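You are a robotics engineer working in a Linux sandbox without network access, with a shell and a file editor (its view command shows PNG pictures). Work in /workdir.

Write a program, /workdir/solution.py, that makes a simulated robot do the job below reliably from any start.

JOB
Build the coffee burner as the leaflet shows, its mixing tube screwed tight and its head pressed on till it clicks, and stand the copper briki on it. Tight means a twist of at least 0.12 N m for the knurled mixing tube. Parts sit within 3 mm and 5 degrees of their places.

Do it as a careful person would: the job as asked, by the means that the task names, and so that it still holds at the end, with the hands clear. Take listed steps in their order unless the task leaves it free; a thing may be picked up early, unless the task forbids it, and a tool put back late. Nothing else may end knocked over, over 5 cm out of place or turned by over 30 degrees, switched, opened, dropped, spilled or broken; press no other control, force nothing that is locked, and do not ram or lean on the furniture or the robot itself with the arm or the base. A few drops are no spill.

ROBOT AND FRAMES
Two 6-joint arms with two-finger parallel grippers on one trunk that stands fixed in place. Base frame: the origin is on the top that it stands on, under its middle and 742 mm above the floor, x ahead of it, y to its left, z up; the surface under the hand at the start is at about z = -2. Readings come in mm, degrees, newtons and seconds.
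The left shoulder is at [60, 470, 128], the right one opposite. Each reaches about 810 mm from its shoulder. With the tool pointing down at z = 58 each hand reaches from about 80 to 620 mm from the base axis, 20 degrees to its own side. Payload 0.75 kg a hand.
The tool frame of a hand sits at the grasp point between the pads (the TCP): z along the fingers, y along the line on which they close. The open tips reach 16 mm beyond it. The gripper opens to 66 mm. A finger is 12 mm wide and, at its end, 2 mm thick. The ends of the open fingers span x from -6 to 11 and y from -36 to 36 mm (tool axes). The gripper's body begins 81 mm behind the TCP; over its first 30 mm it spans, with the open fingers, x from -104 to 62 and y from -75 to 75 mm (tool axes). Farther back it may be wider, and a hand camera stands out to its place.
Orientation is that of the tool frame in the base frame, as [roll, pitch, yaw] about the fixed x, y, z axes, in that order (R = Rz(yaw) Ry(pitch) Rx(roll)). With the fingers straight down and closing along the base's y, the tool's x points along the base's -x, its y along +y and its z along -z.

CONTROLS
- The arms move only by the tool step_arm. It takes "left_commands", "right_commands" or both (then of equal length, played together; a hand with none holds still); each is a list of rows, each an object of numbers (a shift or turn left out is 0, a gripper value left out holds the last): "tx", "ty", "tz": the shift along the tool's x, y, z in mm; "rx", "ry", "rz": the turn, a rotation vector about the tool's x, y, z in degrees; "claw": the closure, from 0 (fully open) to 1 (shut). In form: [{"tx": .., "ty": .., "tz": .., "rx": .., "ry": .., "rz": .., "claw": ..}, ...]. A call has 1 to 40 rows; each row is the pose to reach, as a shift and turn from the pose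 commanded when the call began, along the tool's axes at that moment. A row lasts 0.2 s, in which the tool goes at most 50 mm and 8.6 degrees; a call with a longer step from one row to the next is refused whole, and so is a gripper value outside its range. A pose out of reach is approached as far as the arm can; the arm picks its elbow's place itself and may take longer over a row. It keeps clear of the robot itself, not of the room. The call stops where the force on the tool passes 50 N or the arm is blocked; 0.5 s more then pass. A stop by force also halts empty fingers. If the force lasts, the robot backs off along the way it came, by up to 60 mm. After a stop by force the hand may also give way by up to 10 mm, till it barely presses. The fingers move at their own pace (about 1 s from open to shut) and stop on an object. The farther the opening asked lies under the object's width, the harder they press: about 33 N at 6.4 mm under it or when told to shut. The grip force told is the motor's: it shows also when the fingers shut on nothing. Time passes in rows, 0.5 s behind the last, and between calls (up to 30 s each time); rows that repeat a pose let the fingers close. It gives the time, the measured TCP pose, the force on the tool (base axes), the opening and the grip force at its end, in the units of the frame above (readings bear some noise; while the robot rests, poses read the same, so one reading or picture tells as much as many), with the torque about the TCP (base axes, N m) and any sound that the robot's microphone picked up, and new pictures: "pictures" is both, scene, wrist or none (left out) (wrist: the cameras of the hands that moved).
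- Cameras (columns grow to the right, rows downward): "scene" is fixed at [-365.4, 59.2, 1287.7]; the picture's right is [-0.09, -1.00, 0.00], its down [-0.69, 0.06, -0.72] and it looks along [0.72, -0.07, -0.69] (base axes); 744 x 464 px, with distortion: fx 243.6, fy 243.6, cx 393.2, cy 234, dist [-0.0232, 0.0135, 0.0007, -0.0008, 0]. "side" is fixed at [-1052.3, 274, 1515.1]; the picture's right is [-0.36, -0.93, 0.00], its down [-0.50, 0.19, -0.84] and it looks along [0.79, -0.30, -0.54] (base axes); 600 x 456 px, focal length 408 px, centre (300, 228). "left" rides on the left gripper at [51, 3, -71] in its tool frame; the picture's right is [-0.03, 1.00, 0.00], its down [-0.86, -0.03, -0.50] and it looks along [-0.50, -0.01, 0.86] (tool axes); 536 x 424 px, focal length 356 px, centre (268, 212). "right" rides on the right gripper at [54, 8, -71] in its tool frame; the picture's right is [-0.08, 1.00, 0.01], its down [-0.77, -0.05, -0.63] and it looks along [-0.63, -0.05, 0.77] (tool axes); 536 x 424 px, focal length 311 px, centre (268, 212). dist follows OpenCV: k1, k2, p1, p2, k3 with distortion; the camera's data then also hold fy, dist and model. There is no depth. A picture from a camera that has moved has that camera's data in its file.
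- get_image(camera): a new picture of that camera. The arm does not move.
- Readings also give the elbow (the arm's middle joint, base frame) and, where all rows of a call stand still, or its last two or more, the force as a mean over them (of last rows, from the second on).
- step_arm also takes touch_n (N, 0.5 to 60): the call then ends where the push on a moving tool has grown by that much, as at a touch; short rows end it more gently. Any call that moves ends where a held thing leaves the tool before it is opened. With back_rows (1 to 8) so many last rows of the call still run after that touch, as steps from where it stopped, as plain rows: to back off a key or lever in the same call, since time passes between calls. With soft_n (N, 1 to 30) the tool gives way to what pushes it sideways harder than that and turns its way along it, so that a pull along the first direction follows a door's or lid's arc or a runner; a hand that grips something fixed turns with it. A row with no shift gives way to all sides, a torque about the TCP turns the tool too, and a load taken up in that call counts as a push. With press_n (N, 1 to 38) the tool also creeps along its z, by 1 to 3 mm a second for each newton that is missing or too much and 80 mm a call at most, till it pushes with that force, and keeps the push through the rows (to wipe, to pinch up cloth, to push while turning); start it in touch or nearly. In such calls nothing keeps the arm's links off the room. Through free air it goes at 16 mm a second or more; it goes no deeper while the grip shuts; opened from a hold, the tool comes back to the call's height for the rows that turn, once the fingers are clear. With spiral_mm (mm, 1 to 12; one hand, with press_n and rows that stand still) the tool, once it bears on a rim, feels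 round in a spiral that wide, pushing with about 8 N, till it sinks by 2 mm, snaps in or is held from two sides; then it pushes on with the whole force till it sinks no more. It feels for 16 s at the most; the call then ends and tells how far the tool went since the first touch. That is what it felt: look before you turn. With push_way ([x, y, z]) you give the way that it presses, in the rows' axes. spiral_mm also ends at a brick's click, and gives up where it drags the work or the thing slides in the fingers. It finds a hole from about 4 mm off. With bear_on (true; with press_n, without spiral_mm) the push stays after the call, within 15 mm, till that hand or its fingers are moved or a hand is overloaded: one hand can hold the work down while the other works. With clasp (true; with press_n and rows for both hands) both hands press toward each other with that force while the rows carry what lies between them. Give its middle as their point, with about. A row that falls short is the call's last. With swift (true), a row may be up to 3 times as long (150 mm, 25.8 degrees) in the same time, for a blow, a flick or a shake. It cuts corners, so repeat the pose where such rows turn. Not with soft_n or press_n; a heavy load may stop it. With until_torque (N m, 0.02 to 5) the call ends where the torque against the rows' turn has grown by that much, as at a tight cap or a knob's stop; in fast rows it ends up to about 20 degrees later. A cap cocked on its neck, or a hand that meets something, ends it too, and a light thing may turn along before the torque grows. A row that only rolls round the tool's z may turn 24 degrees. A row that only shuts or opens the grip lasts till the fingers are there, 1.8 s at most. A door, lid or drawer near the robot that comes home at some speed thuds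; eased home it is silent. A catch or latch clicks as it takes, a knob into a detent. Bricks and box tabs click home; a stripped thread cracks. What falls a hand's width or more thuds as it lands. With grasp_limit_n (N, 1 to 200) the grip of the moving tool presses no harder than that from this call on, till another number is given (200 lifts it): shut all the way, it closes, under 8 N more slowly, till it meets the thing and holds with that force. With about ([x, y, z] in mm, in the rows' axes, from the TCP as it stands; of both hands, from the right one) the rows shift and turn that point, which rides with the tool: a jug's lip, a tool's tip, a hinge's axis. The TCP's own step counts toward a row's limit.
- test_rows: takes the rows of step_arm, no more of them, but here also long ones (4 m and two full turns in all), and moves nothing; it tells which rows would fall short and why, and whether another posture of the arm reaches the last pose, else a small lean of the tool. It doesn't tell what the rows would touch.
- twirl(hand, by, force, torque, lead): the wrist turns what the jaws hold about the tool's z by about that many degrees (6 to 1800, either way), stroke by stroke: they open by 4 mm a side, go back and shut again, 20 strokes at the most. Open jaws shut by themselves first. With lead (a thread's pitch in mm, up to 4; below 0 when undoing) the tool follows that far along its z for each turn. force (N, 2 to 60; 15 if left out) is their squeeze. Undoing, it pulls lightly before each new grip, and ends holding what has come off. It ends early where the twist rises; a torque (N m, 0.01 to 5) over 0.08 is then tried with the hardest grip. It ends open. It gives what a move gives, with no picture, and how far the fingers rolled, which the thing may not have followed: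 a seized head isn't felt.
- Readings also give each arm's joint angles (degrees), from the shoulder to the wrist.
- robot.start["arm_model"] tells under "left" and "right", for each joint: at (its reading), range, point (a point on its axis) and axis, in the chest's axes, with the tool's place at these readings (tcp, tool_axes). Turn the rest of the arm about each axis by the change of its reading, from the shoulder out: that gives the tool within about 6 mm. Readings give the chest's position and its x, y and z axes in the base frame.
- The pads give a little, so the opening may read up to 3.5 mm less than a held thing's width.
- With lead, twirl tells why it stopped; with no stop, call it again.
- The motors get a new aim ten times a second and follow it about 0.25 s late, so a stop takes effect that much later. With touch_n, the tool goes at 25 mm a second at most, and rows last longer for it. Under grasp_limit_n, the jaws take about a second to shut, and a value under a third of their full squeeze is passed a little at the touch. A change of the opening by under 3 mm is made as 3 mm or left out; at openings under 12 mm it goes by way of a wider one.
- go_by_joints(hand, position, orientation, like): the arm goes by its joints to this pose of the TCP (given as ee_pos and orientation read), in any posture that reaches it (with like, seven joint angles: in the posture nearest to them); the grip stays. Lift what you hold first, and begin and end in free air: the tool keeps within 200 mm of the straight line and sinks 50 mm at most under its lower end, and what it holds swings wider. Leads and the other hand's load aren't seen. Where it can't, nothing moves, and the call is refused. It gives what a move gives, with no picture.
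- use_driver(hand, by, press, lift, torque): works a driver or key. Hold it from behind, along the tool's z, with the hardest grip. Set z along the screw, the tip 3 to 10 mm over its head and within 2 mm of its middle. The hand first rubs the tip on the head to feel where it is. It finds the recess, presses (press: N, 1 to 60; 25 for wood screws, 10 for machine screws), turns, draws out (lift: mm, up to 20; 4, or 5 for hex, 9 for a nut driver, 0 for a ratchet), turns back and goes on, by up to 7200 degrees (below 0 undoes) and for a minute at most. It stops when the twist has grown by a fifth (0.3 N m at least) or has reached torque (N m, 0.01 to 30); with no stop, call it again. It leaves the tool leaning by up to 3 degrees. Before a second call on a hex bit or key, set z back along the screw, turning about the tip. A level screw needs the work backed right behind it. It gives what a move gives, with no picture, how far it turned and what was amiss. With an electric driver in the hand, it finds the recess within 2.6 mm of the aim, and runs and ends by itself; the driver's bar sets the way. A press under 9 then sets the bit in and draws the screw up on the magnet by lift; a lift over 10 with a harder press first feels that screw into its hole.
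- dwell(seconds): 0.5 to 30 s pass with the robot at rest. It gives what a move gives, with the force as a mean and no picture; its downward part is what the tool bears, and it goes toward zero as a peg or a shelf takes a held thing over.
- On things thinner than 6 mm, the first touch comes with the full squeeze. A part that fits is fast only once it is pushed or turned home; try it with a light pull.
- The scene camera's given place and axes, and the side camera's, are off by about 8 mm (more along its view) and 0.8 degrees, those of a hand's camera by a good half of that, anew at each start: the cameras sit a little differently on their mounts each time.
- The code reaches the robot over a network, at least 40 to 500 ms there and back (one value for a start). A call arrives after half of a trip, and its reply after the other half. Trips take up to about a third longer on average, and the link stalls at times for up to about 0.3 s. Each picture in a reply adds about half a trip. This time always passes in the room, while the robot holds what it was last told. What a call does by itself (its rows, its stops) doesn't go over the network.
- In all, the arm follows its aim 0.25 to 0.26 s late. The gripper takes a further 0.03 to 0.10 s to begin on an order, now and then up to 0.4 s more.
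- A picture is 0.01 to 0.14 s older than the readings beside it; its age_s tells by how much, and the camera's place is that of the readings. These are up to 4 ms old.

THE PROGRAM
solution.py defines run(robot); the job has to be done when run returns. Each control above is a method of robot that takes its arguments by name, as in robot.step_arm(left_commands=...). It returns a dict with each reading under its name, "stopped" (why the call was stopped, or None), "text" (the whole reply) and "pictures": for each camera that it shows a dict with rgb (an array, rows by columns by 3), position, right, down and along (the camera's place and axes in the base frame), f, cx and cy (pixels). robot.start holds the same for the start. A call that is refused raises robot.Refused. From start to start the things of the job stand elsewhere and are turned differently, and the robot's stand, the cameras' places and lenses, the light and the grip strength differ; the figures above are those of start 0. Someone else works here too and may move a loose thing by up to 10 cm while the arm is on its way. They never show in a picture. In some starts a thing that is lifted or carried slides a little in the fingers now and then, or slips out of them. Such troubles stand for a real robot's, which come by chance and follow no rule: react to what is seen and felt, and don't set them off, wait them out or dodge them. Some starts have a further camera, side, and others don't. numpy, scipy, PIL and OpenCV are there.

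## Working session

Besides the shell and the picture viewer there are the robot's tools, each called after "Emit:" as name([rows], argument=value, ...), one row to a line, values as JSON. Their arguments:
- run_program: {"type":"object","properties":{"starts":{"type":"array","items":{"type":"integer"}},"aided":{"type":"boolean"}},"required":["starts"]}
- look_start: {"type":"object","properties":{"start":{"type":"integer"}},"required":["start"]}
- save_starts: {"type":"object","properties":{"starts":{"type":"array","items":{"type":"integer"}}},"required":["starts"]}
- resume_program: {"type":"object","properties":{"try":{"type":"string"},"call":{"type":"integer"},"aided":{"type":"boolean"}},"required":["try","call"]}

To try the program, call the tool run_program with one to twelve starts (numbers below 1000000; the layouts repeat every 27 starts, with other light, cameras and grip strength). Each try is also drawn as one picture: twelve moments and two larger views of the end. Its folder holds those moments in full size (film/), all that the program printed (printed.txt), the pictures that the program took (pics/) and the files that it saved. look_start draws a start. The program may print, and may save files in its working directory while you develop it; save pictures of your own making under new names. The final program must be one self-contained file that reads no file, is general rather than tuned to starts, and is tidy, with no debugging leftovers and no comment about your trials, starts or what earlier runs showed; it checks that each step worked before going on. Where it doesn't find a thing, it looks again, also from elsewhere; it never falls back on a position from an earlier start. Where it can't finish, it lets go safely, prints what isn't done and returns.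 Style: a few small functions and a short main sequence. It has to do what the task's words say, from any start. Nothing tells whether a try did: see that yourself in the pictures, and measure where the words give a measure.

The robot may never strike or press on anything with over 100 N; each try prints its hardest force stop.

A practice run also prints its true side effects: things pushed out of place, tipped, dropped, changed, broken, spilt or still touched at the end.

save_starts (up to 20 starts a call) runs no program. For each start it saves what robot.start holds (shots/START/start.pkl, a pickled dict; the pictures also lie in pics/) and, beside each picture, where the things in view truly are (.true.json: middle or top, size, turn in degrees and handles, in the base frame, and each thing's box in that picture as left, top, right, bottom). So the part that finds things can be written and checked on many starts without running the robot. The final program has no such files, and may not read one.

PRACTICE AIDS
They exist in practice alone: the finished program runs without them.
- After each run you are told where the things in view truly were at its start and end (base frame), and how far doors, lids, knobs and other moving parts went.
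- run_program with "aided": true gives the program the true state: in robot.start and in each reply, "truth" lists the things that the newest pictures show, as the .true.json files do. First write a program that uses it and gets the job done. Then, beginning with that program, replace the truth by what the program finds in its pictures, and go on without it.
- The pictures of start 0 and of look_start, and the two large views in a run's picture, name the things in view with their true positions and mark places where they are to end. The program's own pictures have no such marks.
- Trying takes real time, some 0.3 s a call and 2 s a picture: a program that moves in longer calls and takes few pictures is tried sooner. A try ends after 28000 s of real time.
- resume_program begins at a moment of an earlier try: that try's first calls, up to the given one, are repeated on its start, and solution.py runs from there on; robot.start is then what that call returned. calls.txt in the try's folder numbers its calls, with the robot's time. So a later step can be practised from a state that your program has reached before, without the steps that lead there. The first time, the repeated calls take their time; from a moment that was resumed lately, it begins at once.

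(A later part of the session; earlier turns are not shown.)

```bash
cd /workdir && cat src/a_geo.py src/b_shapes.py src/c_vis.py
```

```text
"""Builds the coffee burner (tube, head, cap, four pot rests) and stands the briki on it.

Lengths are in mm and angles in radians. A pose is a 4 x 4 matrix in the base frame.
"""
from collections import namedtuple
from itertools import chain, product

import cv2
import numpy as np
from numpy.linalg import inv, norm
from scipy.optimize import least_squares
from scipy.spatial import ConvexHull
from scipy.spatial.transform import Rotation


class Trouble(Exception):
    """A step did not work out."""


# ---------------------------------------------------------------- geometry

UP = np.array([0.0, 0.0, 1.0])


def frame(shift=(0, 0, 0), turn=None):
    T = np.eye(4)
    T[:3, 3] = shift
    if turn is not None:
        T[:3, :3] = Rotation.from_rotvec(np.array(turn, float)).as_matrix()
    return T


def unframe(T):
    return np.r_[T[:3, 3], Rotation.from_matrix(T[:3, :3]).as_rotvec()]


def rot(axis, angle):
    i, j = {'x': (1, 2), 'y': (2, 0), 'z': (0, 1)}[axis]
    T = np.eye(4)
    T[i, i] = T[j, j] = np.cos(angle)
    T[j, i] = np.sin(angle)
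    T[i, j] = -T[j, i]
    return T


def up(height):
    return frame(height * UP)


def turns(n):
    return [rot('z', 2 * np.pi * k / n) for k in range(n)]


def apply(T, points):
    return np.asarray(points, float) @ T[:3, :3].T + T[:3, 3]


def apart(A, B):
    return norm(A[:3, 3] - B[:3, 3])


def spread(pose, sigmas, axes=None):
    """Covariance of a pose that may shift along and turn about `axes` (by default those of the base)."""
    T = inv(pose) @ (frame(pose[:3, 3]) if axes is None else axes)
    R = T[:3, :3]
    A = np.block([[R, np.cross(T[:3, 3], R.T).T], [np.zeros((3, 3)), R]]) * sigmas
    return A @ A.T


# ---------------------------------------------------------------- kinematics

SIDE = {'left': -1.0, 'right': 1.0}
UPPER, FORE, TOOL, CRANK = 305.9, 300.0, 199.8, np.radians(11.22)
LOWEST, HIGHEST = np.radians([[-170, -90, 25, -165, 12, -168], [170, 67, 147, 165, 122, 168]])


def shoulder(hand):
    return np.array([60.0, -470.0 * SIDE[hand], 128.0])


def upper_arm(hand, q):
    return frame(shoulder(hand)) @ rot('z', q[0]) @ rot('y', q[1] + CRANK)


def forward(hand, q):
    forearm = upper_arm(hand, q) @ up(UPPER) @ rot('y', q[2] - CRANK) @ up(FORE)
    return forearm @ rot('z', q[3]) @ rot('y', q[4]) @ rot('z', q[5]) @ up(TOOL)


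def inverse(hand, T):
    w = T[:3, 3] - TOOL * T[:3, 2] - shoulder(hand)
    bend = np.arccos(min(1, (w @ w - UPPER ** 2 - FORE ** 2) / (2 * UPPER * FORE)))
    lean = np.arctan2(np.hypot(w[0], w[1]), w[2]) - np.arctan2(FORE * np.sin(bend), UPPER + FORE * np.cos(bend))
    waist = np.arctan2(w[1], w[0])
    M = (rot('z', waist) @ rot('y', lean + bend)).T @ T
    return np.array([waist, lean - CRANK, bend + CRANK, np.arctan2(M[1, 2], M[0, 2]),
                     np.arctan2(np.hypot(M[0, 2], M[1, 2]), M[2, 2]), np.arctan2(M[2, 1], -M[2, 0])])


def jacobian(hand, q, point):
    """How a point that rides with the tool shifts and turns per radian of each joint."""
    back = inv(forward(hand, q)) @ frame(point)
    return np.array([unframe(frame(-point) @ forward(hand, q + e) @ back) for e in 1e-5 * np.eye(6)]).T / 1e-5


def read_pose(reply, hand):
    turn = Rotation.from_euler('xyz', reply[hand + '_orientation'], degrees=True)
    return frame(reply[hand + '_ee_pos'], turn.as_rotvec())


def read_joints(reply, hand):
    """The joint readings, which come rounded, sharpened with the pose reading."""
    s = SIDE[hand]
    q = np.radians(np.delete(reply[hand + '_joint angles'], 2) * [s, 1, 1, s, 1, s])
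    T, F = read_pose(reply, hand), forward(hand, q)
    noise = np.repeat([0.2, 1e-3], 3)
    miss = np.r_[T[:3, 3] - F[:3, 3], unframe(T @ inv(F))[3:]] / noise
    J = jacobian(hand, q, T[:3, 3]) / noise[:, None]
    return q + np.linalg.solve(J.T @ J + np.eye(6) / 5e-4 ** 2, J.T @ miss)


def overhead(hand, swing, reach, height):
    """Joints for a hand that points down, swung toward the middle by so many degrees."""
    T = frame(shoulder(hand) * (1, 1, 0)) @ rot('z', np.radians(swing) * SIDE[hand]) @ frame((reach, 0, height))
    return inverse(hand, T @ rot('y', np.pi + 0.15))


# ---------------------------------------------------------------- shapes

def lathe(*rings, sides=36):
    a = np.arange(sides) * 2 * np.pi / sides
    return np.vstack([np.c_[r * np.cos(a), r * np.sin(a), np.full(sides, z)] for r, z in rings])


def box(xs, ys, zs):
    return np.array(list(product(xs, ys, zs)), float)


class Shape:
    """A union of convex pieces, with points along the edges that a camera can see, and some `inner` ones.

    `rims` are the edges of hollows. `shade` tells whether the faces look darker (-1) or lighter (1) than
    what is behind them, or either (0); the first `bright` pieces have light tops.
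    """

    def __init__(self, pieces, rims=(), bright=0, shade=-1, step=2.0, size=1.0):
        self.pieces = [size * p for p in pieces]
        self.corners = np.vstack(self.pieces)
        self.low, self.high = self.corners.min(0), self.corners.max(0)
        hulls = [ConvexHull(p) for p in self.pieces]
        self.planes = [np.unique(h.equations.round(5), axis=0) for h in hulls]
        cloud = np.random.default_rng(0).uniform(self.low, self.high, (2000, 3))
        self.inner = cloud[self.gaps(cloud).min(1) < -1][:80]
        lines = []
        for rim in rims:
            normal = UP * np.sign(np.cross(rim[1] - rim[0], rim[2] - rim[1]))
            lines += [(size * a, size * b, normal, normal, -1, 1, -1) for a, b in zip(rim, np.roll(rim, -1, 0))]
        for k, h in enumerate(hulls):
            for i, j in zip(np.repeat(np.arange(h.nsimplex), 3), h.neighbors.ravel()):
                n1, n2 = h.equations[i, :3], h.equations[j, :3]
                a, b = h.points[np.intersect1d(h.simplices[i], h.simplices[j])]
                if n1 @ n2 < 0.9999 and np.cross(n1, n2) @ (b - a) > 0:
                    lines.append((a, b, n1, n2, *(1 if k < bright and n[2] > 0.9 else shade for n in (n1, n2)), k))
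        rows = []
        for a, b, *faces in lines:
            n = max(1, round(norm(b - a) / step))
            rows += [np.hstack([a + (b - a) * (i + 0.5) / n, (b - a) / norm(b - a), *faces]) for i in range(n)]
        rows = np.array(rows)
        piece = rows[:, 14:]
        seam = (self.gaps(rows[:, :3]) < 0.02) & (piece != np.arange(len(pieces))) & (piece >= 0)
        crease = self.gaps(rows[:, :3] + 0.1 * (rows[:, 6:9] + rows[:, 9:12])) < 0
        rows = rows[~seam.any(1) | crease.any(1)]
        self.points, self.along, self.n1, self.n2, self.shades, self.piece = np.split(rows, [3, 6, 9, 12, 14], axis=1)

    def gaps(self, points):
        """About how far each point lies outside each piece."""
        return np.array([(points @ p[:, :3].T + p[:, 3]).max(1) for p in self.planes]).T

    def hides(self, eye, points, grow=-0.05):
        hidden = np.zeros(len(points), bool)
        for p in self.planes:
            slope = (points - eye) @ p[:, :3].T + 1e-9
            t = (grow - p[:, :3] @ eye - p[:, 3]) / slope
            hidden |= np.where(slope < 0, t, 0).max(1) < np.minimum(np.where(slope > 0, t, 1).min(1), 1)
        return hidden

    def edges(self, eye):
        """The edge points seen from `eye`, their directions and the sign of the step in brightness there."""
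        view = eye - self.points
        a, b = (view * self.n1).sum(1) > 0, (view * self.n2).sum(1) > 0
        step = np.sign(a * self.shades[:, 0] - b * self.shades[:, 1])
        side_on = norm(np.cross(self.along, view), axis=1) / norm(view, axis=1)  # foreshortened edges keep fewer points
        i = np.flatnonzero(((a != b) | (step != 0)) & (side_on > 0.25 + np.arange(len(view)) * 0.37 % 0.6))
        i = i[~self.hides(eye, self.points[i]) | (self.piece[i, 0] < 0)]
        return self.points[i], self.along[i], step[i]


def make_shapes(size):
    """The kit at a given scale. Each part has its origin under its foot."""
    socket = box((39.6, 60.4), (-5.45, 5.45), (91.4, 112))
    slot = np.array([(42, -3, 112), (58, -3, 112), (58, 3, 112), (42, 3, 112)])
    knob = apply(rot('z', -np.pi / 4) @ up(81.5) @ rot('y', np.pi / 2), lathe((5, 44), (5, 74), sides=12))
    body = [lathe((62.7, 88.6), (62.7, 93.4), sides=72), *[apply(t, socket) for t in turns(4)], knob,
            lathe((60, 0), (60, 4)), lathe((45, 3), (45, 88.6)), lathe((4.75, 91.4), (4.75, 101.3), sides=16)]
    arm = np.vstack([box([-7], (-2, 2), (58.3, 68.6)), box([-36], (-2, 2), (63.4, 68.6))])
    handle = apply(frame((24.2, 0, 49.8)) @ rot('y', 1.174), lathe((3.5, 0), (3.5, 90), sides=12))
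    kit = {
        'body': dict(pieces=body, rims=[lathe((60.9, 93.4), sides=72)] + [apply(t, slot) for t in turns(4)],
                     bright=5, step=3),
        'tube': dict(pieces=[lathe((11, 0), (11, 32)), lathe((7.1, 32), (7.1, 38.8), (5.7, 40.2))],
                     rims=[lathe((5.1, 40.2)), lathe((6.5, 0))[::-1]], shade=0),
        'head': dict(pieces=[lathe((21.2, 0), (21.2, 15), sides=48)], rims=[lathe((16.5, 15)), lathe((7.2, 9.1))],
                     bright=1, shade=0),
        'cap': dict(pieces=[lathe((21.8, 8), (21.8, 12.7), sides=64), lathe((15, 0), (15.5, 8))]),
        'rest': dict(pieces=[box((-7, 7), (-2, 2), (0, 68.6)), arm], step=1.5),
        'briki': dict(pieces=[lathe((22.7, 48.5), (27, 62.5)), lathe((27.2, 0), (28.7, 1.8), (22.7, 48.5)), handle],
                      rims=[lathe((24.2, 62.5))], bright=1, shade=0, step=2.5),
        'rack': dict(pieces=[box((-26, 26), (-70, 70), (0, 21))], step=3)}
    return {kind: Shape(**drawing, size=size) for kind, drawing in kit.items()}


def fingers(opening, length=54):
    tip, root = box((-1.6, 8.2), (0.05, 1.6), [15.5]), box((-21.2, 18.9), (5.46, 25.6), [-38.3])
    finger = np.vstack([tip, tip + (root - tip) * length / 54]) + (0, opening / 2, 0)
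    return [finger, finger * (1, -1, 1)]


def hand_balls(opening):
    """Balls (x, y, z, radius) that fill the gripper, in the tool frame."""
    t = np.linspace(0, 1, 10)[:, None] ** 1.5
    balls = [(1 - t) * [x0, s * (opening / 2 + 1.5), 14, 2] + t * [x1, s * (opening / 2 + 19), -55, 13]
             for x0, x1 in ((0, -20), (7, 18)) for s in (1, -1)]
    return np.vstack(balls + [(0, y, -95, 23) for y in (-56, -28, 0, 28, 56)]
                     + [(48, 0, -85, 20), (-82, 0, -127, 35), (-45, 0, -135, 25), (0, 0, -140, 38), (0, 0, -170, 38)])


OPEN = 66.0
TIP = np.array([3.3, 0, 15.5])  # the point between the finger tips, in the tool frame
OPEN_FINGERS = Shape(fingers(OPEN), step=1)
MAST = Shape([lathe((56, -10), (52, 45)), box((-35, 35), (-35, 35), (45, 60)), lathe((35, 60), (35, 98)),
              np.vstack([lathe((21, 98)), lathe((21, 650)) - (150, 0, 0)])], step=50)
PEDESTAL = Shape([lathe((100, -140), (100, -100), (72, -60), (72, 30)), box((-200, 105), (-105, 105), (-150, -142))],
                 step=50)
LEAFLET = Shape([np.vstack([box((0, 205), (-225, 225), [0]), box([102], (-225, 225), [282])])], shade=0, step=8)


# ---------------------------------------------------------------- fitting shapes to pictures

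NUDGES = [frame(e[:3], e[3:]) for e in 1e-4 * np.eye(6)]


def sample(image, pixels, mode=cv2.INTER_LINEAR):
    pixels = np.asarray(pixels, np.float32)
    values = cv2.remap(image, pixels.reshape(len(pixels), -1, 2), None, mode)
    return values.reshape(pixels.shape[:-1] + image.shape[2:])


class Picture:
    """A picture from a hand's camera, and where its fingers leave it `free`."""

    def __init__(self, arm, data):
        self.arm, self.joints, self.opening = arm, arm.joints, arm.opening
        self.rgb = np.ascontiguousarray(data['rgb'])
        self.f = data['f']
        self.centre = np.array([data['cx'], data['cy']]) - 0.5
        self.tone = cv2.GaussianBlur(np.sqrt(self.rgb.astype(np.float32) + 60) * 26, (0, 0), 0.7)
        self.colour = cv2.blur(np.log(self.rgb.astype(np.float32) + 25) * 100, (3, 3))
        self.free = np.ones(self.rgb.shape[:2], np.uint8)
        gx, gy = cv2.Sobel(self.tone, -1, 1, 0), cv2.Sobel(self.tone, -1, 0, 1)
        way = np.arctan2(2 * (gx * gy).sum(2), (gx * gx - gy * gy).sum(2)) / 2
        plain = cv2.Canny(gx.astype(np.int16), gy.astype(np.int16), 28, 50, L2gradient=True) == 0
        masks = [plain | (np.abs(np.sin(way - k * np.pi / 12)) > 0.3) for k in range(12)]
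        self.to_edge = np.array([cv2.distanceTransform(m.astype(np.uint8), cv2.DIST_L2, 3) for m in masks], np.float16)

    @property
    def pose(self):
        return forward(self.arm.hand, self.joints + self.arm.offset) @ self.arm.eye

    def project(self, points):
        return points[..., :2] / np.maximum(points[..., 2:], 1.0) * self.f + self.centre

    def without(self, pieces):
        """What is left free by these convex pieces (camera frame)."""
        free = self.free.copy()
        for piece in pieces:
            cv2.fillConvexPoly(free, cv2.convexHull(self.project(piece).clip(-3e4, 3e4).astype(np.int32)), 0)
        return cv2.erode(free, np.ones((9, 9)), borderValue=0)

    def mask_fingers(self):
        self.free = self.without([apply(inv(self.arm.eye), finger) for finger in fingers(self.opening, 80)])


def outline(shape, pic, T, others=()):
    """Visible edge pixels of a shape at pose T (camera frame): normals, motion with the shape, brightness step."""
    points, along, step = shape.edges(inv(T)[:3, 3])
    seen = apply(T, points)
    pixels = pic.project(seen)
    tangent = pic.project(apply(T, points + 0.1 * along)) - pixels
    keep = (seen[:, 2] > 30) & (sample(pic.free, pixels, cv2.INTER_NEAREST) > 0)
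    for other, pose in others:
        keep &= ~other.hides(inv(pose)[:3, 3], apply(inv(pose), seen), 1.0)
    normal = (tangent[:, ::-1] * [1, -1])[keep] / norm(tangent[keep], axis=1)[:, None]
    flow = np.stack([(pic.project(apply(T @ nudge, points)) - pixels)[keep] / 1e-4 for nudge in NUDGES], -1)
    return pixels[keep], normal, flow, step[keep]


def edges_across(pic, pixels, normal, step, reach):
    """Offsets, credit (0 to 1) and contrast of the picture's edges along the normals of an outline."""
    s = np.arange(-reach - 1, reach + 1.1, 0.5)
    line = pixels[:, None] + s[:, None] * normal[:, None]
    tone = sum(sample(pic.tone, line + k * (normal[:, ::-1] * [1, -1])[:, None]) for k in (-1, 0, 1)) / 3
    rise = (tone[:, 3:] - tone[:, :-3]) / 1.5
    contrast = norm(rise * (rise * step[:, None, None] >= 0), axis=2)
    a, b, c = contrast[:, :-2], contrast[:, 1:-1], contrast[:, 2:]
    peak = (b > a) & (b >= c)
    offset = s[2:-3] + 0.25 + 0.25 * (c - a) / np.maximum(2 * b - a - c, 1e-6) * peak
    return offset, peak * b ** 3 / (b ** 3 + 9.0 ** 3), b


def snap(shape, pic, T, guess, cov, others):
    """Pulls an outline onto the nearest edges. Gives the pose, its information and the share of it that matched."""
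    for blur in (2.5, 1.5, 1.0, 0.7):
        pixels, normal, flow, step = outline(shape, pic, T, others)
        if len(pixels) < 12:
            return T, np.zeros((6, 6)), 0.0
        J = np.einsum('ni,nij->nj', normal, flow)
        offset, credit, contrast = edges_across(pic, pixels, normal, step, np.ceil(3 * blur))
        pull, change = inv(cov) @ unframe(inv(guess) @ T), np.zeros(6)
        for _ in range(4):
            near = credit * np.exp(-0.5 * ((offset - (J @ change)[:, None]) / blur) ** 2)
            aim = (near * contrast * offset).sum(1) / ((near * contrast).sum(1) + 1e-9)
            weighted = J.T * near.max(1) / (2 * blur) ** 2
            change = np.linalg.solve(weighted @ J + inv(cov), weighted @ aim - pull)
        T = T @ frame(change[:3], change[3:])
    return T, weighted @ J, near.max(1).mean()


def fit(shape, pic, guess, cov, others=()):
    """Searches round a guessed pose (camera frame) for the best match of a shape. Gives what `snap` gives."""
    pixels, normal, flow, _ = outline(shape, pic, guess, others)
    if len(pixels) < 12:
        return guess, np.zeros((6, 6)), 0.0
    rng, root = np.random.default_rng(0), np.linalg.cholesky(cov)
    some = rng.permutation(len(pixels))[:120]
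    way = np.round(np.arctan2(normal[some, 1], normal[some, 0]) * 12 / np.pi).astype(int) % 12
    flow = (flow[some] @ root).reshape(-1, 6)
    _, gain, axes = np.linalg.svd(flow / np.sqrt(len(some)), full_matrices=False)
    trials = 1.3 * rng.normal(size=(3000, 6))
    for blur in (5.0, 3.0, 1.5):
        moved = np.round(pixels[some] + (trials @ flow.T).reshape(len(trials), -1, 2)).astype(int)
        moved = moved.clip(0, np.array(pic.free.shape[::-1]) - 1)
        miss = pic.to_edge[way, moved[..., 1], moved[..., 0]].astype(np.float32) / blur
        best = trials[np.argsort(0.002 * (trials ** 2).sum(1) - (1 / (1 + miss ** 2)).mean(1))[:60]]
        jitter = (rng.normal(size=(1500, 6)) * 0.6 * blur / np.maximum(gain, blur)) @ axes
        trials = np.vstack([best, best.repeat(25, 0) + jitter])
    starts = [np.zeros(6)]
    for trial in best:
        if len(starts) < 5 and all(norm(gain * (axes @ (trial - s))) > 3 for s in starts):
            starts.append(trial)
    fits = [snap(shape, pic, guess @ frame(*np.split(root @ s, 2)), guess, cov, others) for s in starts]
    return max(fits, key=lambda f: f[2])
```

```bash
cd /workdir && cat src/d_arm.py src/e_bench.py
```

```text
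# ---------------------------------------------------------------- moving an arm

FRICTION = np.radians([0.27, 0.14, 0.14, 0.1, 0.1, 0.3])  # how far an unloaded joint trails its aim
STIFFNESS = np.array([230, 230, 220, 100, 100, 45]) * 1e3  # N mm per radian
SCATTER = np.radians([0.1, 0.15, 0.15, 0.14, 0.14, 0.15])  # how exactly a joint comes to rest


def sag(q):
    """How far the arm's weight draws each joint from its aim."""
    (s1, s2, s3, s4), (_, c2, c3, c4) = [f([q[1] + CRANK, q[1] + q[2], q[3], q[4]]) for f in (np.sin, np.cos)]
    return np.radians([0, 0.95 * s1 + 0.6 * s2, 0.6 * s2, -0.35 * s2 * s3 * s4, 0.35 * (c2 * s4 + s2 * c3 * c4), 0])


def friction(q):
    return FRICTION + 0.48 * np.abs(sag(q))


class Arm:
    """One arm. `joints` and `aim` are in the robot's own reckoning; `q` and `pose` are corrected by `offset`."""

    def __init__(self, robot, hand):
        self.robot, self.hand = robot, hand
        self.offset = np.zeros(6)
        self.held = self.hold = None
        self.gap = self.grip = OPEN  # the opening before and after the fingers last shut
        self.clicked = False
        self.table_tone = None  # the table's colour to its camera
        self.read(robot.start)
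        self.aim, self.aim_known = self.joints, False
        camera = robot.start['pictures'][hand]
        axes = Rotation.from_matrix(np.array([camera['right'], camera['down'], camera['along']]).T)
        self.eye = inv(self.pose) @ frame(camera['position'], axes.as_rotvec())

    @property
    def q(self):
        return self.joints + self.offset

    @property
    def pose(self):
        return forward(self.hand, self.q)

    def read(self, reply):
        self.joints, self.opening = read_joints(reply, self.hand), reply[self.hand + '_gripper_width']
        self.clicked |= any(sound in reply.get('heard', '') for sound in ('snap', 'click'))
        if self.held:
            self.held.pose = self.pose @ self.hold
        return reply

    def rows(self, aims, claw=None):
        """One step_arm call through the given joint aims."""
        start, rows = inv(forward(self.hand, self.aim)), []
        for aim in aims:
            step = unframe(start @ forward(self.hand, aim)) * np.repeat([1, 180 / np.pi], 3)
            rows.append(dict(zip(('tx', 'ty', 'tz', 'rx', 'ry', 'rz'), step.tolist())))
            if claw is not None:
                rows[-1]['claw'] = float(np.clip(claw, 0, 1))
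        reply = self.read(self.robot.step_arm(**{self.hand + '_commands': rows}))
        self.aim = aims[-1]
        stopped = reply['stopped'] or 'short by' in reply['text'] and 'out of reach'
        if stopped:
            self.aim, self.aim_known = self.joints - sag(self.q), False
        if self.held and ('left the tool' in reply['text'] or self.opening < self.grip / 2):
            thing, self.held.lost, self.held = self.held, True, None
            raise Trouble(f'the {thing.kind} slipped out of the fingers')
        if stopped:
            raise Trouble(f'the {self.hand} arm fell short ({stopped})')
        return reply

    def regain_aim(self):
        """Rows count from the commanded pose. In free air, this sets that pose anew."""
        aim = self.joints - sag(self.q) - (0, 0.02, 0, 0, 0, 0)
        T = forward(self.hand, aim)
        angles = Rotation.from_matrix(T[:3, :3]).as_euler('xyz', degrees=True)
        self.read(self.robot.go_by_joints(hand=self.hand, position=T[:3, 3].tolist(), orientation=angles.tolist()))
        self.aim, self.aim_known = aim, True

    def move(self, *path, trim=0):
        """Goes through the joint positions of `path`, allowing for sag and friction."""
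        aims = [q - self.offset - sag(q) + trim + friction(q) * (1000 * (q - before)).clip(-1, 1)
                for before, q in zip((self.q, *path), path)]
        steps = []
        for a, b in zip([self.aim] + aims, aims):
            poses = [forward(self.hand, q) for q in np.linspace(a, b, 9)]
            hops = np.array([unframe(inv(p) @ n) for p, n in zip(poses, poses[1:])]) * 8
            count = int(max(norm(hops[:, :3], axis=1).max() / 30, norm(hops[:, 3:], axis=1).max() / 0.13)) + 1
            steps += list(np.linspace(a, b, count + 1)[1:])
        while len(steps) > 20:
            self.rows(steps[:20])
            steps = steps[20:]
        self.rows(steps + steps[-1:])

    def slide(self, goal):
        """Goes straight to a tool pose."""
        step = unframe(inv(self.pose) @ goal)
        shares = np.linspace(0, 1, 2 + int(norm(step[:3]) / 6))[1:]
        self.move(*[inverse(self.hand, self.pose @ frame(s * step[:3], s * step[3:])) for s in shares])

    def settle(self, goal, tip, across, height=1.5):
        """Nudges as few joints as it can till the point `tip` (tool frame) is within these bounds of its goal."""
        want, trim = inverse(self.hand, goal), 0
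        J = jacobian(self.hand, want, apply(goal, tip)) / np.array([[across, across, height, 0.025, 0.025, 0.02]]).T
        for _ in range(16):
            miss = J @ (want - self.q)
            if np.abs(miss).max() < 1:
                return True
            steps = [np.linalg.pinv(J * use) @ miss * use for use in product((0, 1), repeat=6) if any(use)]
            step = min(steps, key=lambda s: norm(miss - J @ s) ** 2 + norm(J * SCATTER * (s != 0)) ** 2 / 3)
            self.move(self.q + step, trim=trim)
            lag, play = self.joints - self.aim - sag(self.q) + trim, friction(self.q) + SCATTER
            trim = (trim - lag + lag.clip(-play, play)).clip(-0.021, 0.021)
        return False

    def sink(self, depth):
        """Lowers the hand by the shoulder alone, so that the other joints stay where they have settled."""
        lever = norm((self.pose[:3, 3] - shoulder(self.hand))[:2])
        aim = self.joints - sag(self.q) + (0, depth / lever + friction(self.q)[1], 0, 0, 0, 0)
        return self.rows([*np.linspace(self.aim, aim, 4)[1:], aim])

    def wiggle(self, tip, middle, radius):
        """Circles the point `tip` round `middle` by the wrist."""
        turn = np.linalg.pinv(jacobian(self.hand, self.q, tip)[:2] * (0, 0, 0, 1, 1, 0))
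        aim = np.r_[self.aim[:3], (self.joints - sag(self.q))[3:]] + turn @ (middle - tip)[:2]
        return self.rows([aim + radius * turn @ (np.cos(a), np.sin(a)) for a in 1.4 * np.arange(9)] + [aim] * 2)

    def press(self, force):
        """Bears down on what the hand touches with so many newtons; 0 takes all load off."""
        aim = self.joints - sag(self.q) - force * jacobian(self.hand, self.q, self.pose[:3, 3])[2] / STIFFNESS
        return self.rows([*np.linspace(self.aim, aim, 4)[1:], aim])

    def roll(self, angle):
        """Turns the last joint alone. Gives the torque on it."""
        aim = self.aim + (0, 0, 0, 0, 0, angle)
        return self.rows([*np.linspace(self.aim, aim, 2 + int(abs(angle) / 0.14))[1:], aim])[self.hand + '_ft_torque'][2]

    def set_opening(self, opening):
        return self.rows([self.aim] * 3, claw=1 - opening / OPEN)

    def picture(self):
        pic = Picture(self, self.robot.get_image(camera=self.hand)['pictures'][self.hand])
        pic.mask_fingers()
        return pic


# ---------------------------------------------------------------- the bench and what is on it

FAR_EDGE = 530  # the hands stay short of whatever stands behind the table


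class Thing:
    def __init__(self, kind, shape, pose=None):
        self.kind, self.shape, self.pose = kind, shape, pose
        self.seat = None  # its pose in the body's frame, once it is on the burner
        self.slot = None  # its place in the rack, till it is set down elsewhere
        self.taken_from = None  # its pose when it was last picked up
        self.lost = False
        self.misses = []  # the hands and grasp poses that have failed on it


def strain(q):
    """How awkward a posture is; infinite beyond the joints' ranges."""
    room = np.minimum(q - LOWEST, HIGHEST - q)
    if room.min() < 0:
        return np.inf
    return (np.exp(-5 * room) + 8 * np.exp(-room * (40, 40, 15, 40, 40, 30))).sum() + 0.2 * abs(q[3]) + 0.05 * abs(q[5])


def unlike(a, b):
    return norm((a - b) * (1, 2, 2, 1, 1, 0.6))


class Bench:
    """The two arms, and where the things are as far as is known."""

    def __init__(self, robot):
        self.arms = [Arm(robot, hand) for hand in SIDE]
        self.size, self.table, self.shapes = 1.0, -5.0, make_shapes(1.0)
        kinds = ['body', 'briki', 'cap', 'head', 'rack', 'tube'] + ['rest'] * 4
        self.kit = [Thing(kind, self.shapes[kind]) for kind in kinds]
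        self.body, self.briki, self.cap, self.head, self.rack, self.tube, *self.rests = self.kit
        self.leaflet = Thing('leaflet', LEAFLET)
        self.fixtures = [self.leaflet, Thing('mast', MAST, np.eye(4)),
                         *[Thing('pedestal', PEDESTAL, frame(shoulder(hand))) for hand in SIDE]]
        self.rng = np.random.default_rng(0)
        self.overview = []  # pictures of the table that are yet to be searched

    def others(self, *things):
        return [t for t in self.kit + self.fixtures if t.pose is not None and t not in things]

    def set_pose(self, thing, pose):
        thing.pose = pose
        for arm in self.arms:
            if arm.held is thing:
                arm.hold = inv(arm.pose) @ pose
        for part in self.kit:
            if part.seat is not None:
                part.pose = self.body.pose @ part.seat

    def scene(self, arm, camera, *but):
        """The shapes of all things but these, with their poses in the frame of the arm's camera."""
        return [(t.shape, inv(arm.eye) @ arm.hold if t is arm.held else inv(camera) @ t.pose)
                for t in self.others(*but) if not t.lost]

    def match(self, pic, thing, guess, cov):
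        """Fits a thing to a picture. Gives its pose, the information on that pose and a score."""
        T, info, score = fit(thing.shape, pic, inv(pic.pose) @ guess, cov, self.scene(pic.arm, pic.pose, thing))
        return pic.pose @ T, info, score

    def clearance(self, arm, q, opening=None, ignore=()):
        """The gap that the arm at joints q, with what it holds, leaves to everything else."""
        T, upper = forward(arm.hand, q), upper_arm(arm.hand, q)
        balls = hand_balls(arm.opening if opening is None else opening)
        if arm.held and arm.held not in ignore:
            corners = apply(arm.hold, arm.held.shape.corners)
            balls = np.vstack([balls, np.c_[corners, np.zeros(len(corners))][::1 + len(corners) // 40]])
        hand = np.c_[apply(T, balls[:, :3]), balls[:, 3]]
        forearm = np.linspace(np.r_[apply(T, -TOOL * UP), 40], np.r_[apply(upper, UPPER * UP), 35], 8)
        along = apply(inv(upper), hand[:, :3])
        gap = min(40, (norm(along - along.clip(0, UPPER * UP), axis=1) - hand[:, 3]).min() - 55)
        balls = np.vstack([hand, forearm])
        gap = min(gap, (balls[:, 2] - balls[:, 3])[balls[:, 3] > 10].min() - self.table, FAR_EDGE - (hand[:, 0] + hand[:, 3]).max())
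        mast_as_reckoned = Thing('mast', MAST, T @ inv(forward(arm.hand, q - arm.offset - sag(q))))
        for thing in self.others(arm.held, *ignore) + [mast_as_reckoned]:
            points = apply(inv(thing.pose), balls[:, :3])
            near = np.maximum(thing.shape.low - points, points - thing.shape.high).max(1) - balls[:, 3] < gap
            if near.any():
                gap = min(gap, (thing.shape.gaps(points[near]).min(1) - balls[near, 3]).min())
        return gap

    def room(self, arm, q, thing, opening=None):
        """The clearance of an arm that handles this thing. With a pot rest, a finger tip may graze the cap."""
        return self.clearance(arm, q, opening, [thing, self.cap] if thing.kind == 'rest' else [thing])

    def route(self, arm, goal):
        """Joint positions that lead to the goal through free air, grown from both ends; or None."""
        ends = [(forward(arm.hand, q), self.clearance(arm, q) - 2) for q in (arm.q, goal)]

        def free(a, b, margin):
            for q in self.rng.permutation(np.linspace(a, b, 3 + int(norm((b - a) * (35, 35, 30, 15, 15, 10))))):
                T = forward(arm.hand, q)
                if T[2, 3] < min(110, *[end[2, 3] - 3 + 0.2 * apart(T, end) for end, _ in ends]) \
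                        or self.clearance(arm, q) < min(margin, *[gap + 0.2 * apart(T, end) for end, gap in ends]):
                    return False
            return True

        if free(arm.q, goal, 25):
            return [goal]
        trees = [[arm.q]], [[goal]]
        for n, margin in enumerate(np.linspace(25, 8, 240)):
            tree, other = trees[n % 2], trees[1 - n % 2]
            branch = tree[self.rng.integers(len(tree))]
            T = forward(arm.hand, branch[-1])
            shift = self.rng.normal((0, 0, 55), 25) + (shoulder(arm.hand) - T[:3, 3]) * self.rng.uniform(0, 0.15)
            q = inverse(arm.hand, frame(shift) @ T).clip(LOWEST, HIGHEST)
            if free(branch[-1], q, margin):
                tree.append(branch + [q])
                for rest in other[:1] + other[1:][-3:]:
                    if free(q, rest[-1], margin):
                        path = tree[-1] + rest[::-1]
                        return path[-2::-1] if n % 2 else path[1:]
        return None

    def travel(self, arm, goal):
        """Takes an arm to these joints, after the other one has made room."""
        for other in self.arms:
            if other is not arm and abs(other.q[0]) > 0.2:
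                self.park(other)
        self.drive(arm, goal)

    def park(self, arm):
        self.drive(arm, overhead(arm.hand, 0, 170, 320))

    def drive(self, arm, goal):
        if not arm.aim_known:
            arm.regain_aim()
        path = self.route(arm, goal)
        if path is None:
            raise Trouble(f'the {arm.hand} arm has no free way')
        arm.move(*path)

    def viewpoints(self, arm, point, distances, stray=0.0):
        """Random free postures that show a point clear of the fingers. Some keep the hand turned as it is."""
        found = []
        for n in range(2000):
            tilt, spin = frame(turn=self.rng.normal(0, (0.35, 0.35, 0))), rot('z', self.rng.uniform(0, 2 * np.pi))
            T = tilt @ spin @ rot('y', np.pi + 0.2) if n % 6 else arm.pose
            T[:3, 3] = point
            centre = arm.eye[:3, 3] + self.rng.uniform(*distances) * self.rng.normal((-0.34, 0, 0.94), (0, stray, 0))
            q = inverse(arm.hand, T @ frame(-centre))
            if len(found) < 50 and strain(q) < 1.2 and self.clearance(arm, q) > 32:
                found.append(q)
        return found


# ---------------------------------------------------------------- calibration

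def calibrate_eye(arm, pics):
    """Finds the camera's place on the hand from the outline of the open fingers."""
    fits = []
    for pic in pics:
        pic.free[:] = 1
        fits.append(fit(OPEN_FINGERS, pic, inv(arm.eye), np.diag([5, 4, 5, 0.006, 0.006, 0.006]) ** 2))
    best = sorted(fits, key=lambda f: -f[2])[:3]
    arm.eye = inv(frame(*np.split(np.median([unframe(arm.eye @ f[0]) for f in best], 0), 2))) @ arm.eye
    for pic in pics:
        pic.mask_fingers()


def body_views(bench, arm):
    """Pictures of the body from postures that differ as much as can be, each with the body's pose in it."""
    postures = bench.viewpoints(arm, apply(bench.body.pose, 85 * UP), (165, 250))
    views, taken, guess = [], [arm.q], bench.body.pose
    while postures and len(views) < 4 and len(taken) < 7:
        postures.sort(key=lambda q: min(unlike(q, t) for t in taken))
        taken.append(postures.pop())
        bench.travel(arm, taken[-1])
        pic = arm.picture()
        pose, _, _ = bench.match(pic, bench.body, guess, spread(guess, (22, 22, 12, 0.06, 0.06, 0.08), guess @ up(95)))
        pose, info, score = bench.match(pic, bench.body, pose, spread(pose, (4, 4, 6, 0.04, 0.04, 0.08), pose @ up(95)))
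        if score > 0.52:
            views.append((pic, inv(pic.pose) @ pose, info))
    return views


def solve_offsets(bench, views):
    """The joint offsets, camera twists, kit size and body pose that explain the views, and each view's misfit."""
    start = bench.body.pose
    sigmas = np.r_[([0.02, 0.015, 0.02, 0.06, 0.04, 0.04] + [0.003] * 3) * 2, 50, 50, 4, 0.2, 0.05]
    floor = spread(np.eye(4), (0.25, 0.25, 0.25, 0.0015, 0.0015, 0.0015), up(95))
    weights = [inv(np.linalg.cholesky(inv(info) + floor)) for _, _, info in views]

    def body(x):
        return frame(x[18:21]) @ start @ rot('z', x[21])

    def misfits(x):
        rows = []
        for (pic, T, _), weight in zip(views, weights):
            own = x[9 * bench.arms.index(pic.arm):]
            camera = forward(pic.arm.hand, pic.joints + own[:6]) @ frame(turn=own[6:9]) @ pic.arm.eye
            rows.append(weight @ unframe(inv(camera @ frame(T[:3, 3] * x[22]) @ T) @ body(x)))
        return np.array(rows)

    x = least_squares(lambda x: np.r_[misfits(x).ravel(), x / sigmas], np.zeros(23), x_scale=sigmas, method='lm').x
    return x[:18].reshape(2, 9), 1 + x[22], body(x), norm(misfits(x), axis=1)


def calibrate(bench):
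    """Brings both arms and the kit's size into one frame, with the body as the target. Gives its pictures."""
    views = [view for arm in bench.arms[::-1] * 2 for view in body_views(bench, arm)]
    while all(sum(view[0].arm is arm for view in views) >= 6 for arm in bench.arms):
        offsets, size, pose, misfit = solve_offsets(bench, views)
        print('cal', np.degrees(offsets).round(1).tolist(), round(size, 3), pose[:3, 3].round(1), misfit.round(1))  # DEBUG
        if misfit.max() < 7:
            for arm, x in zip(bench.arms, offsets):
                arm.offset, arm.eye = x[:6], frame(turn=x[6:]) @ arm.eye
            bench.size, bench.table, bench.body.pose, bench.shapes = size, pose[2, 3], pose, make_shapes(size)
            for thing in bench.kit:
                thing.shape = bench.shapes[thing.kind]
            return [view[0] for view in views]
        views.pop(misfit.argmax())
    raise Trouble('the views of the body do not agree')
```

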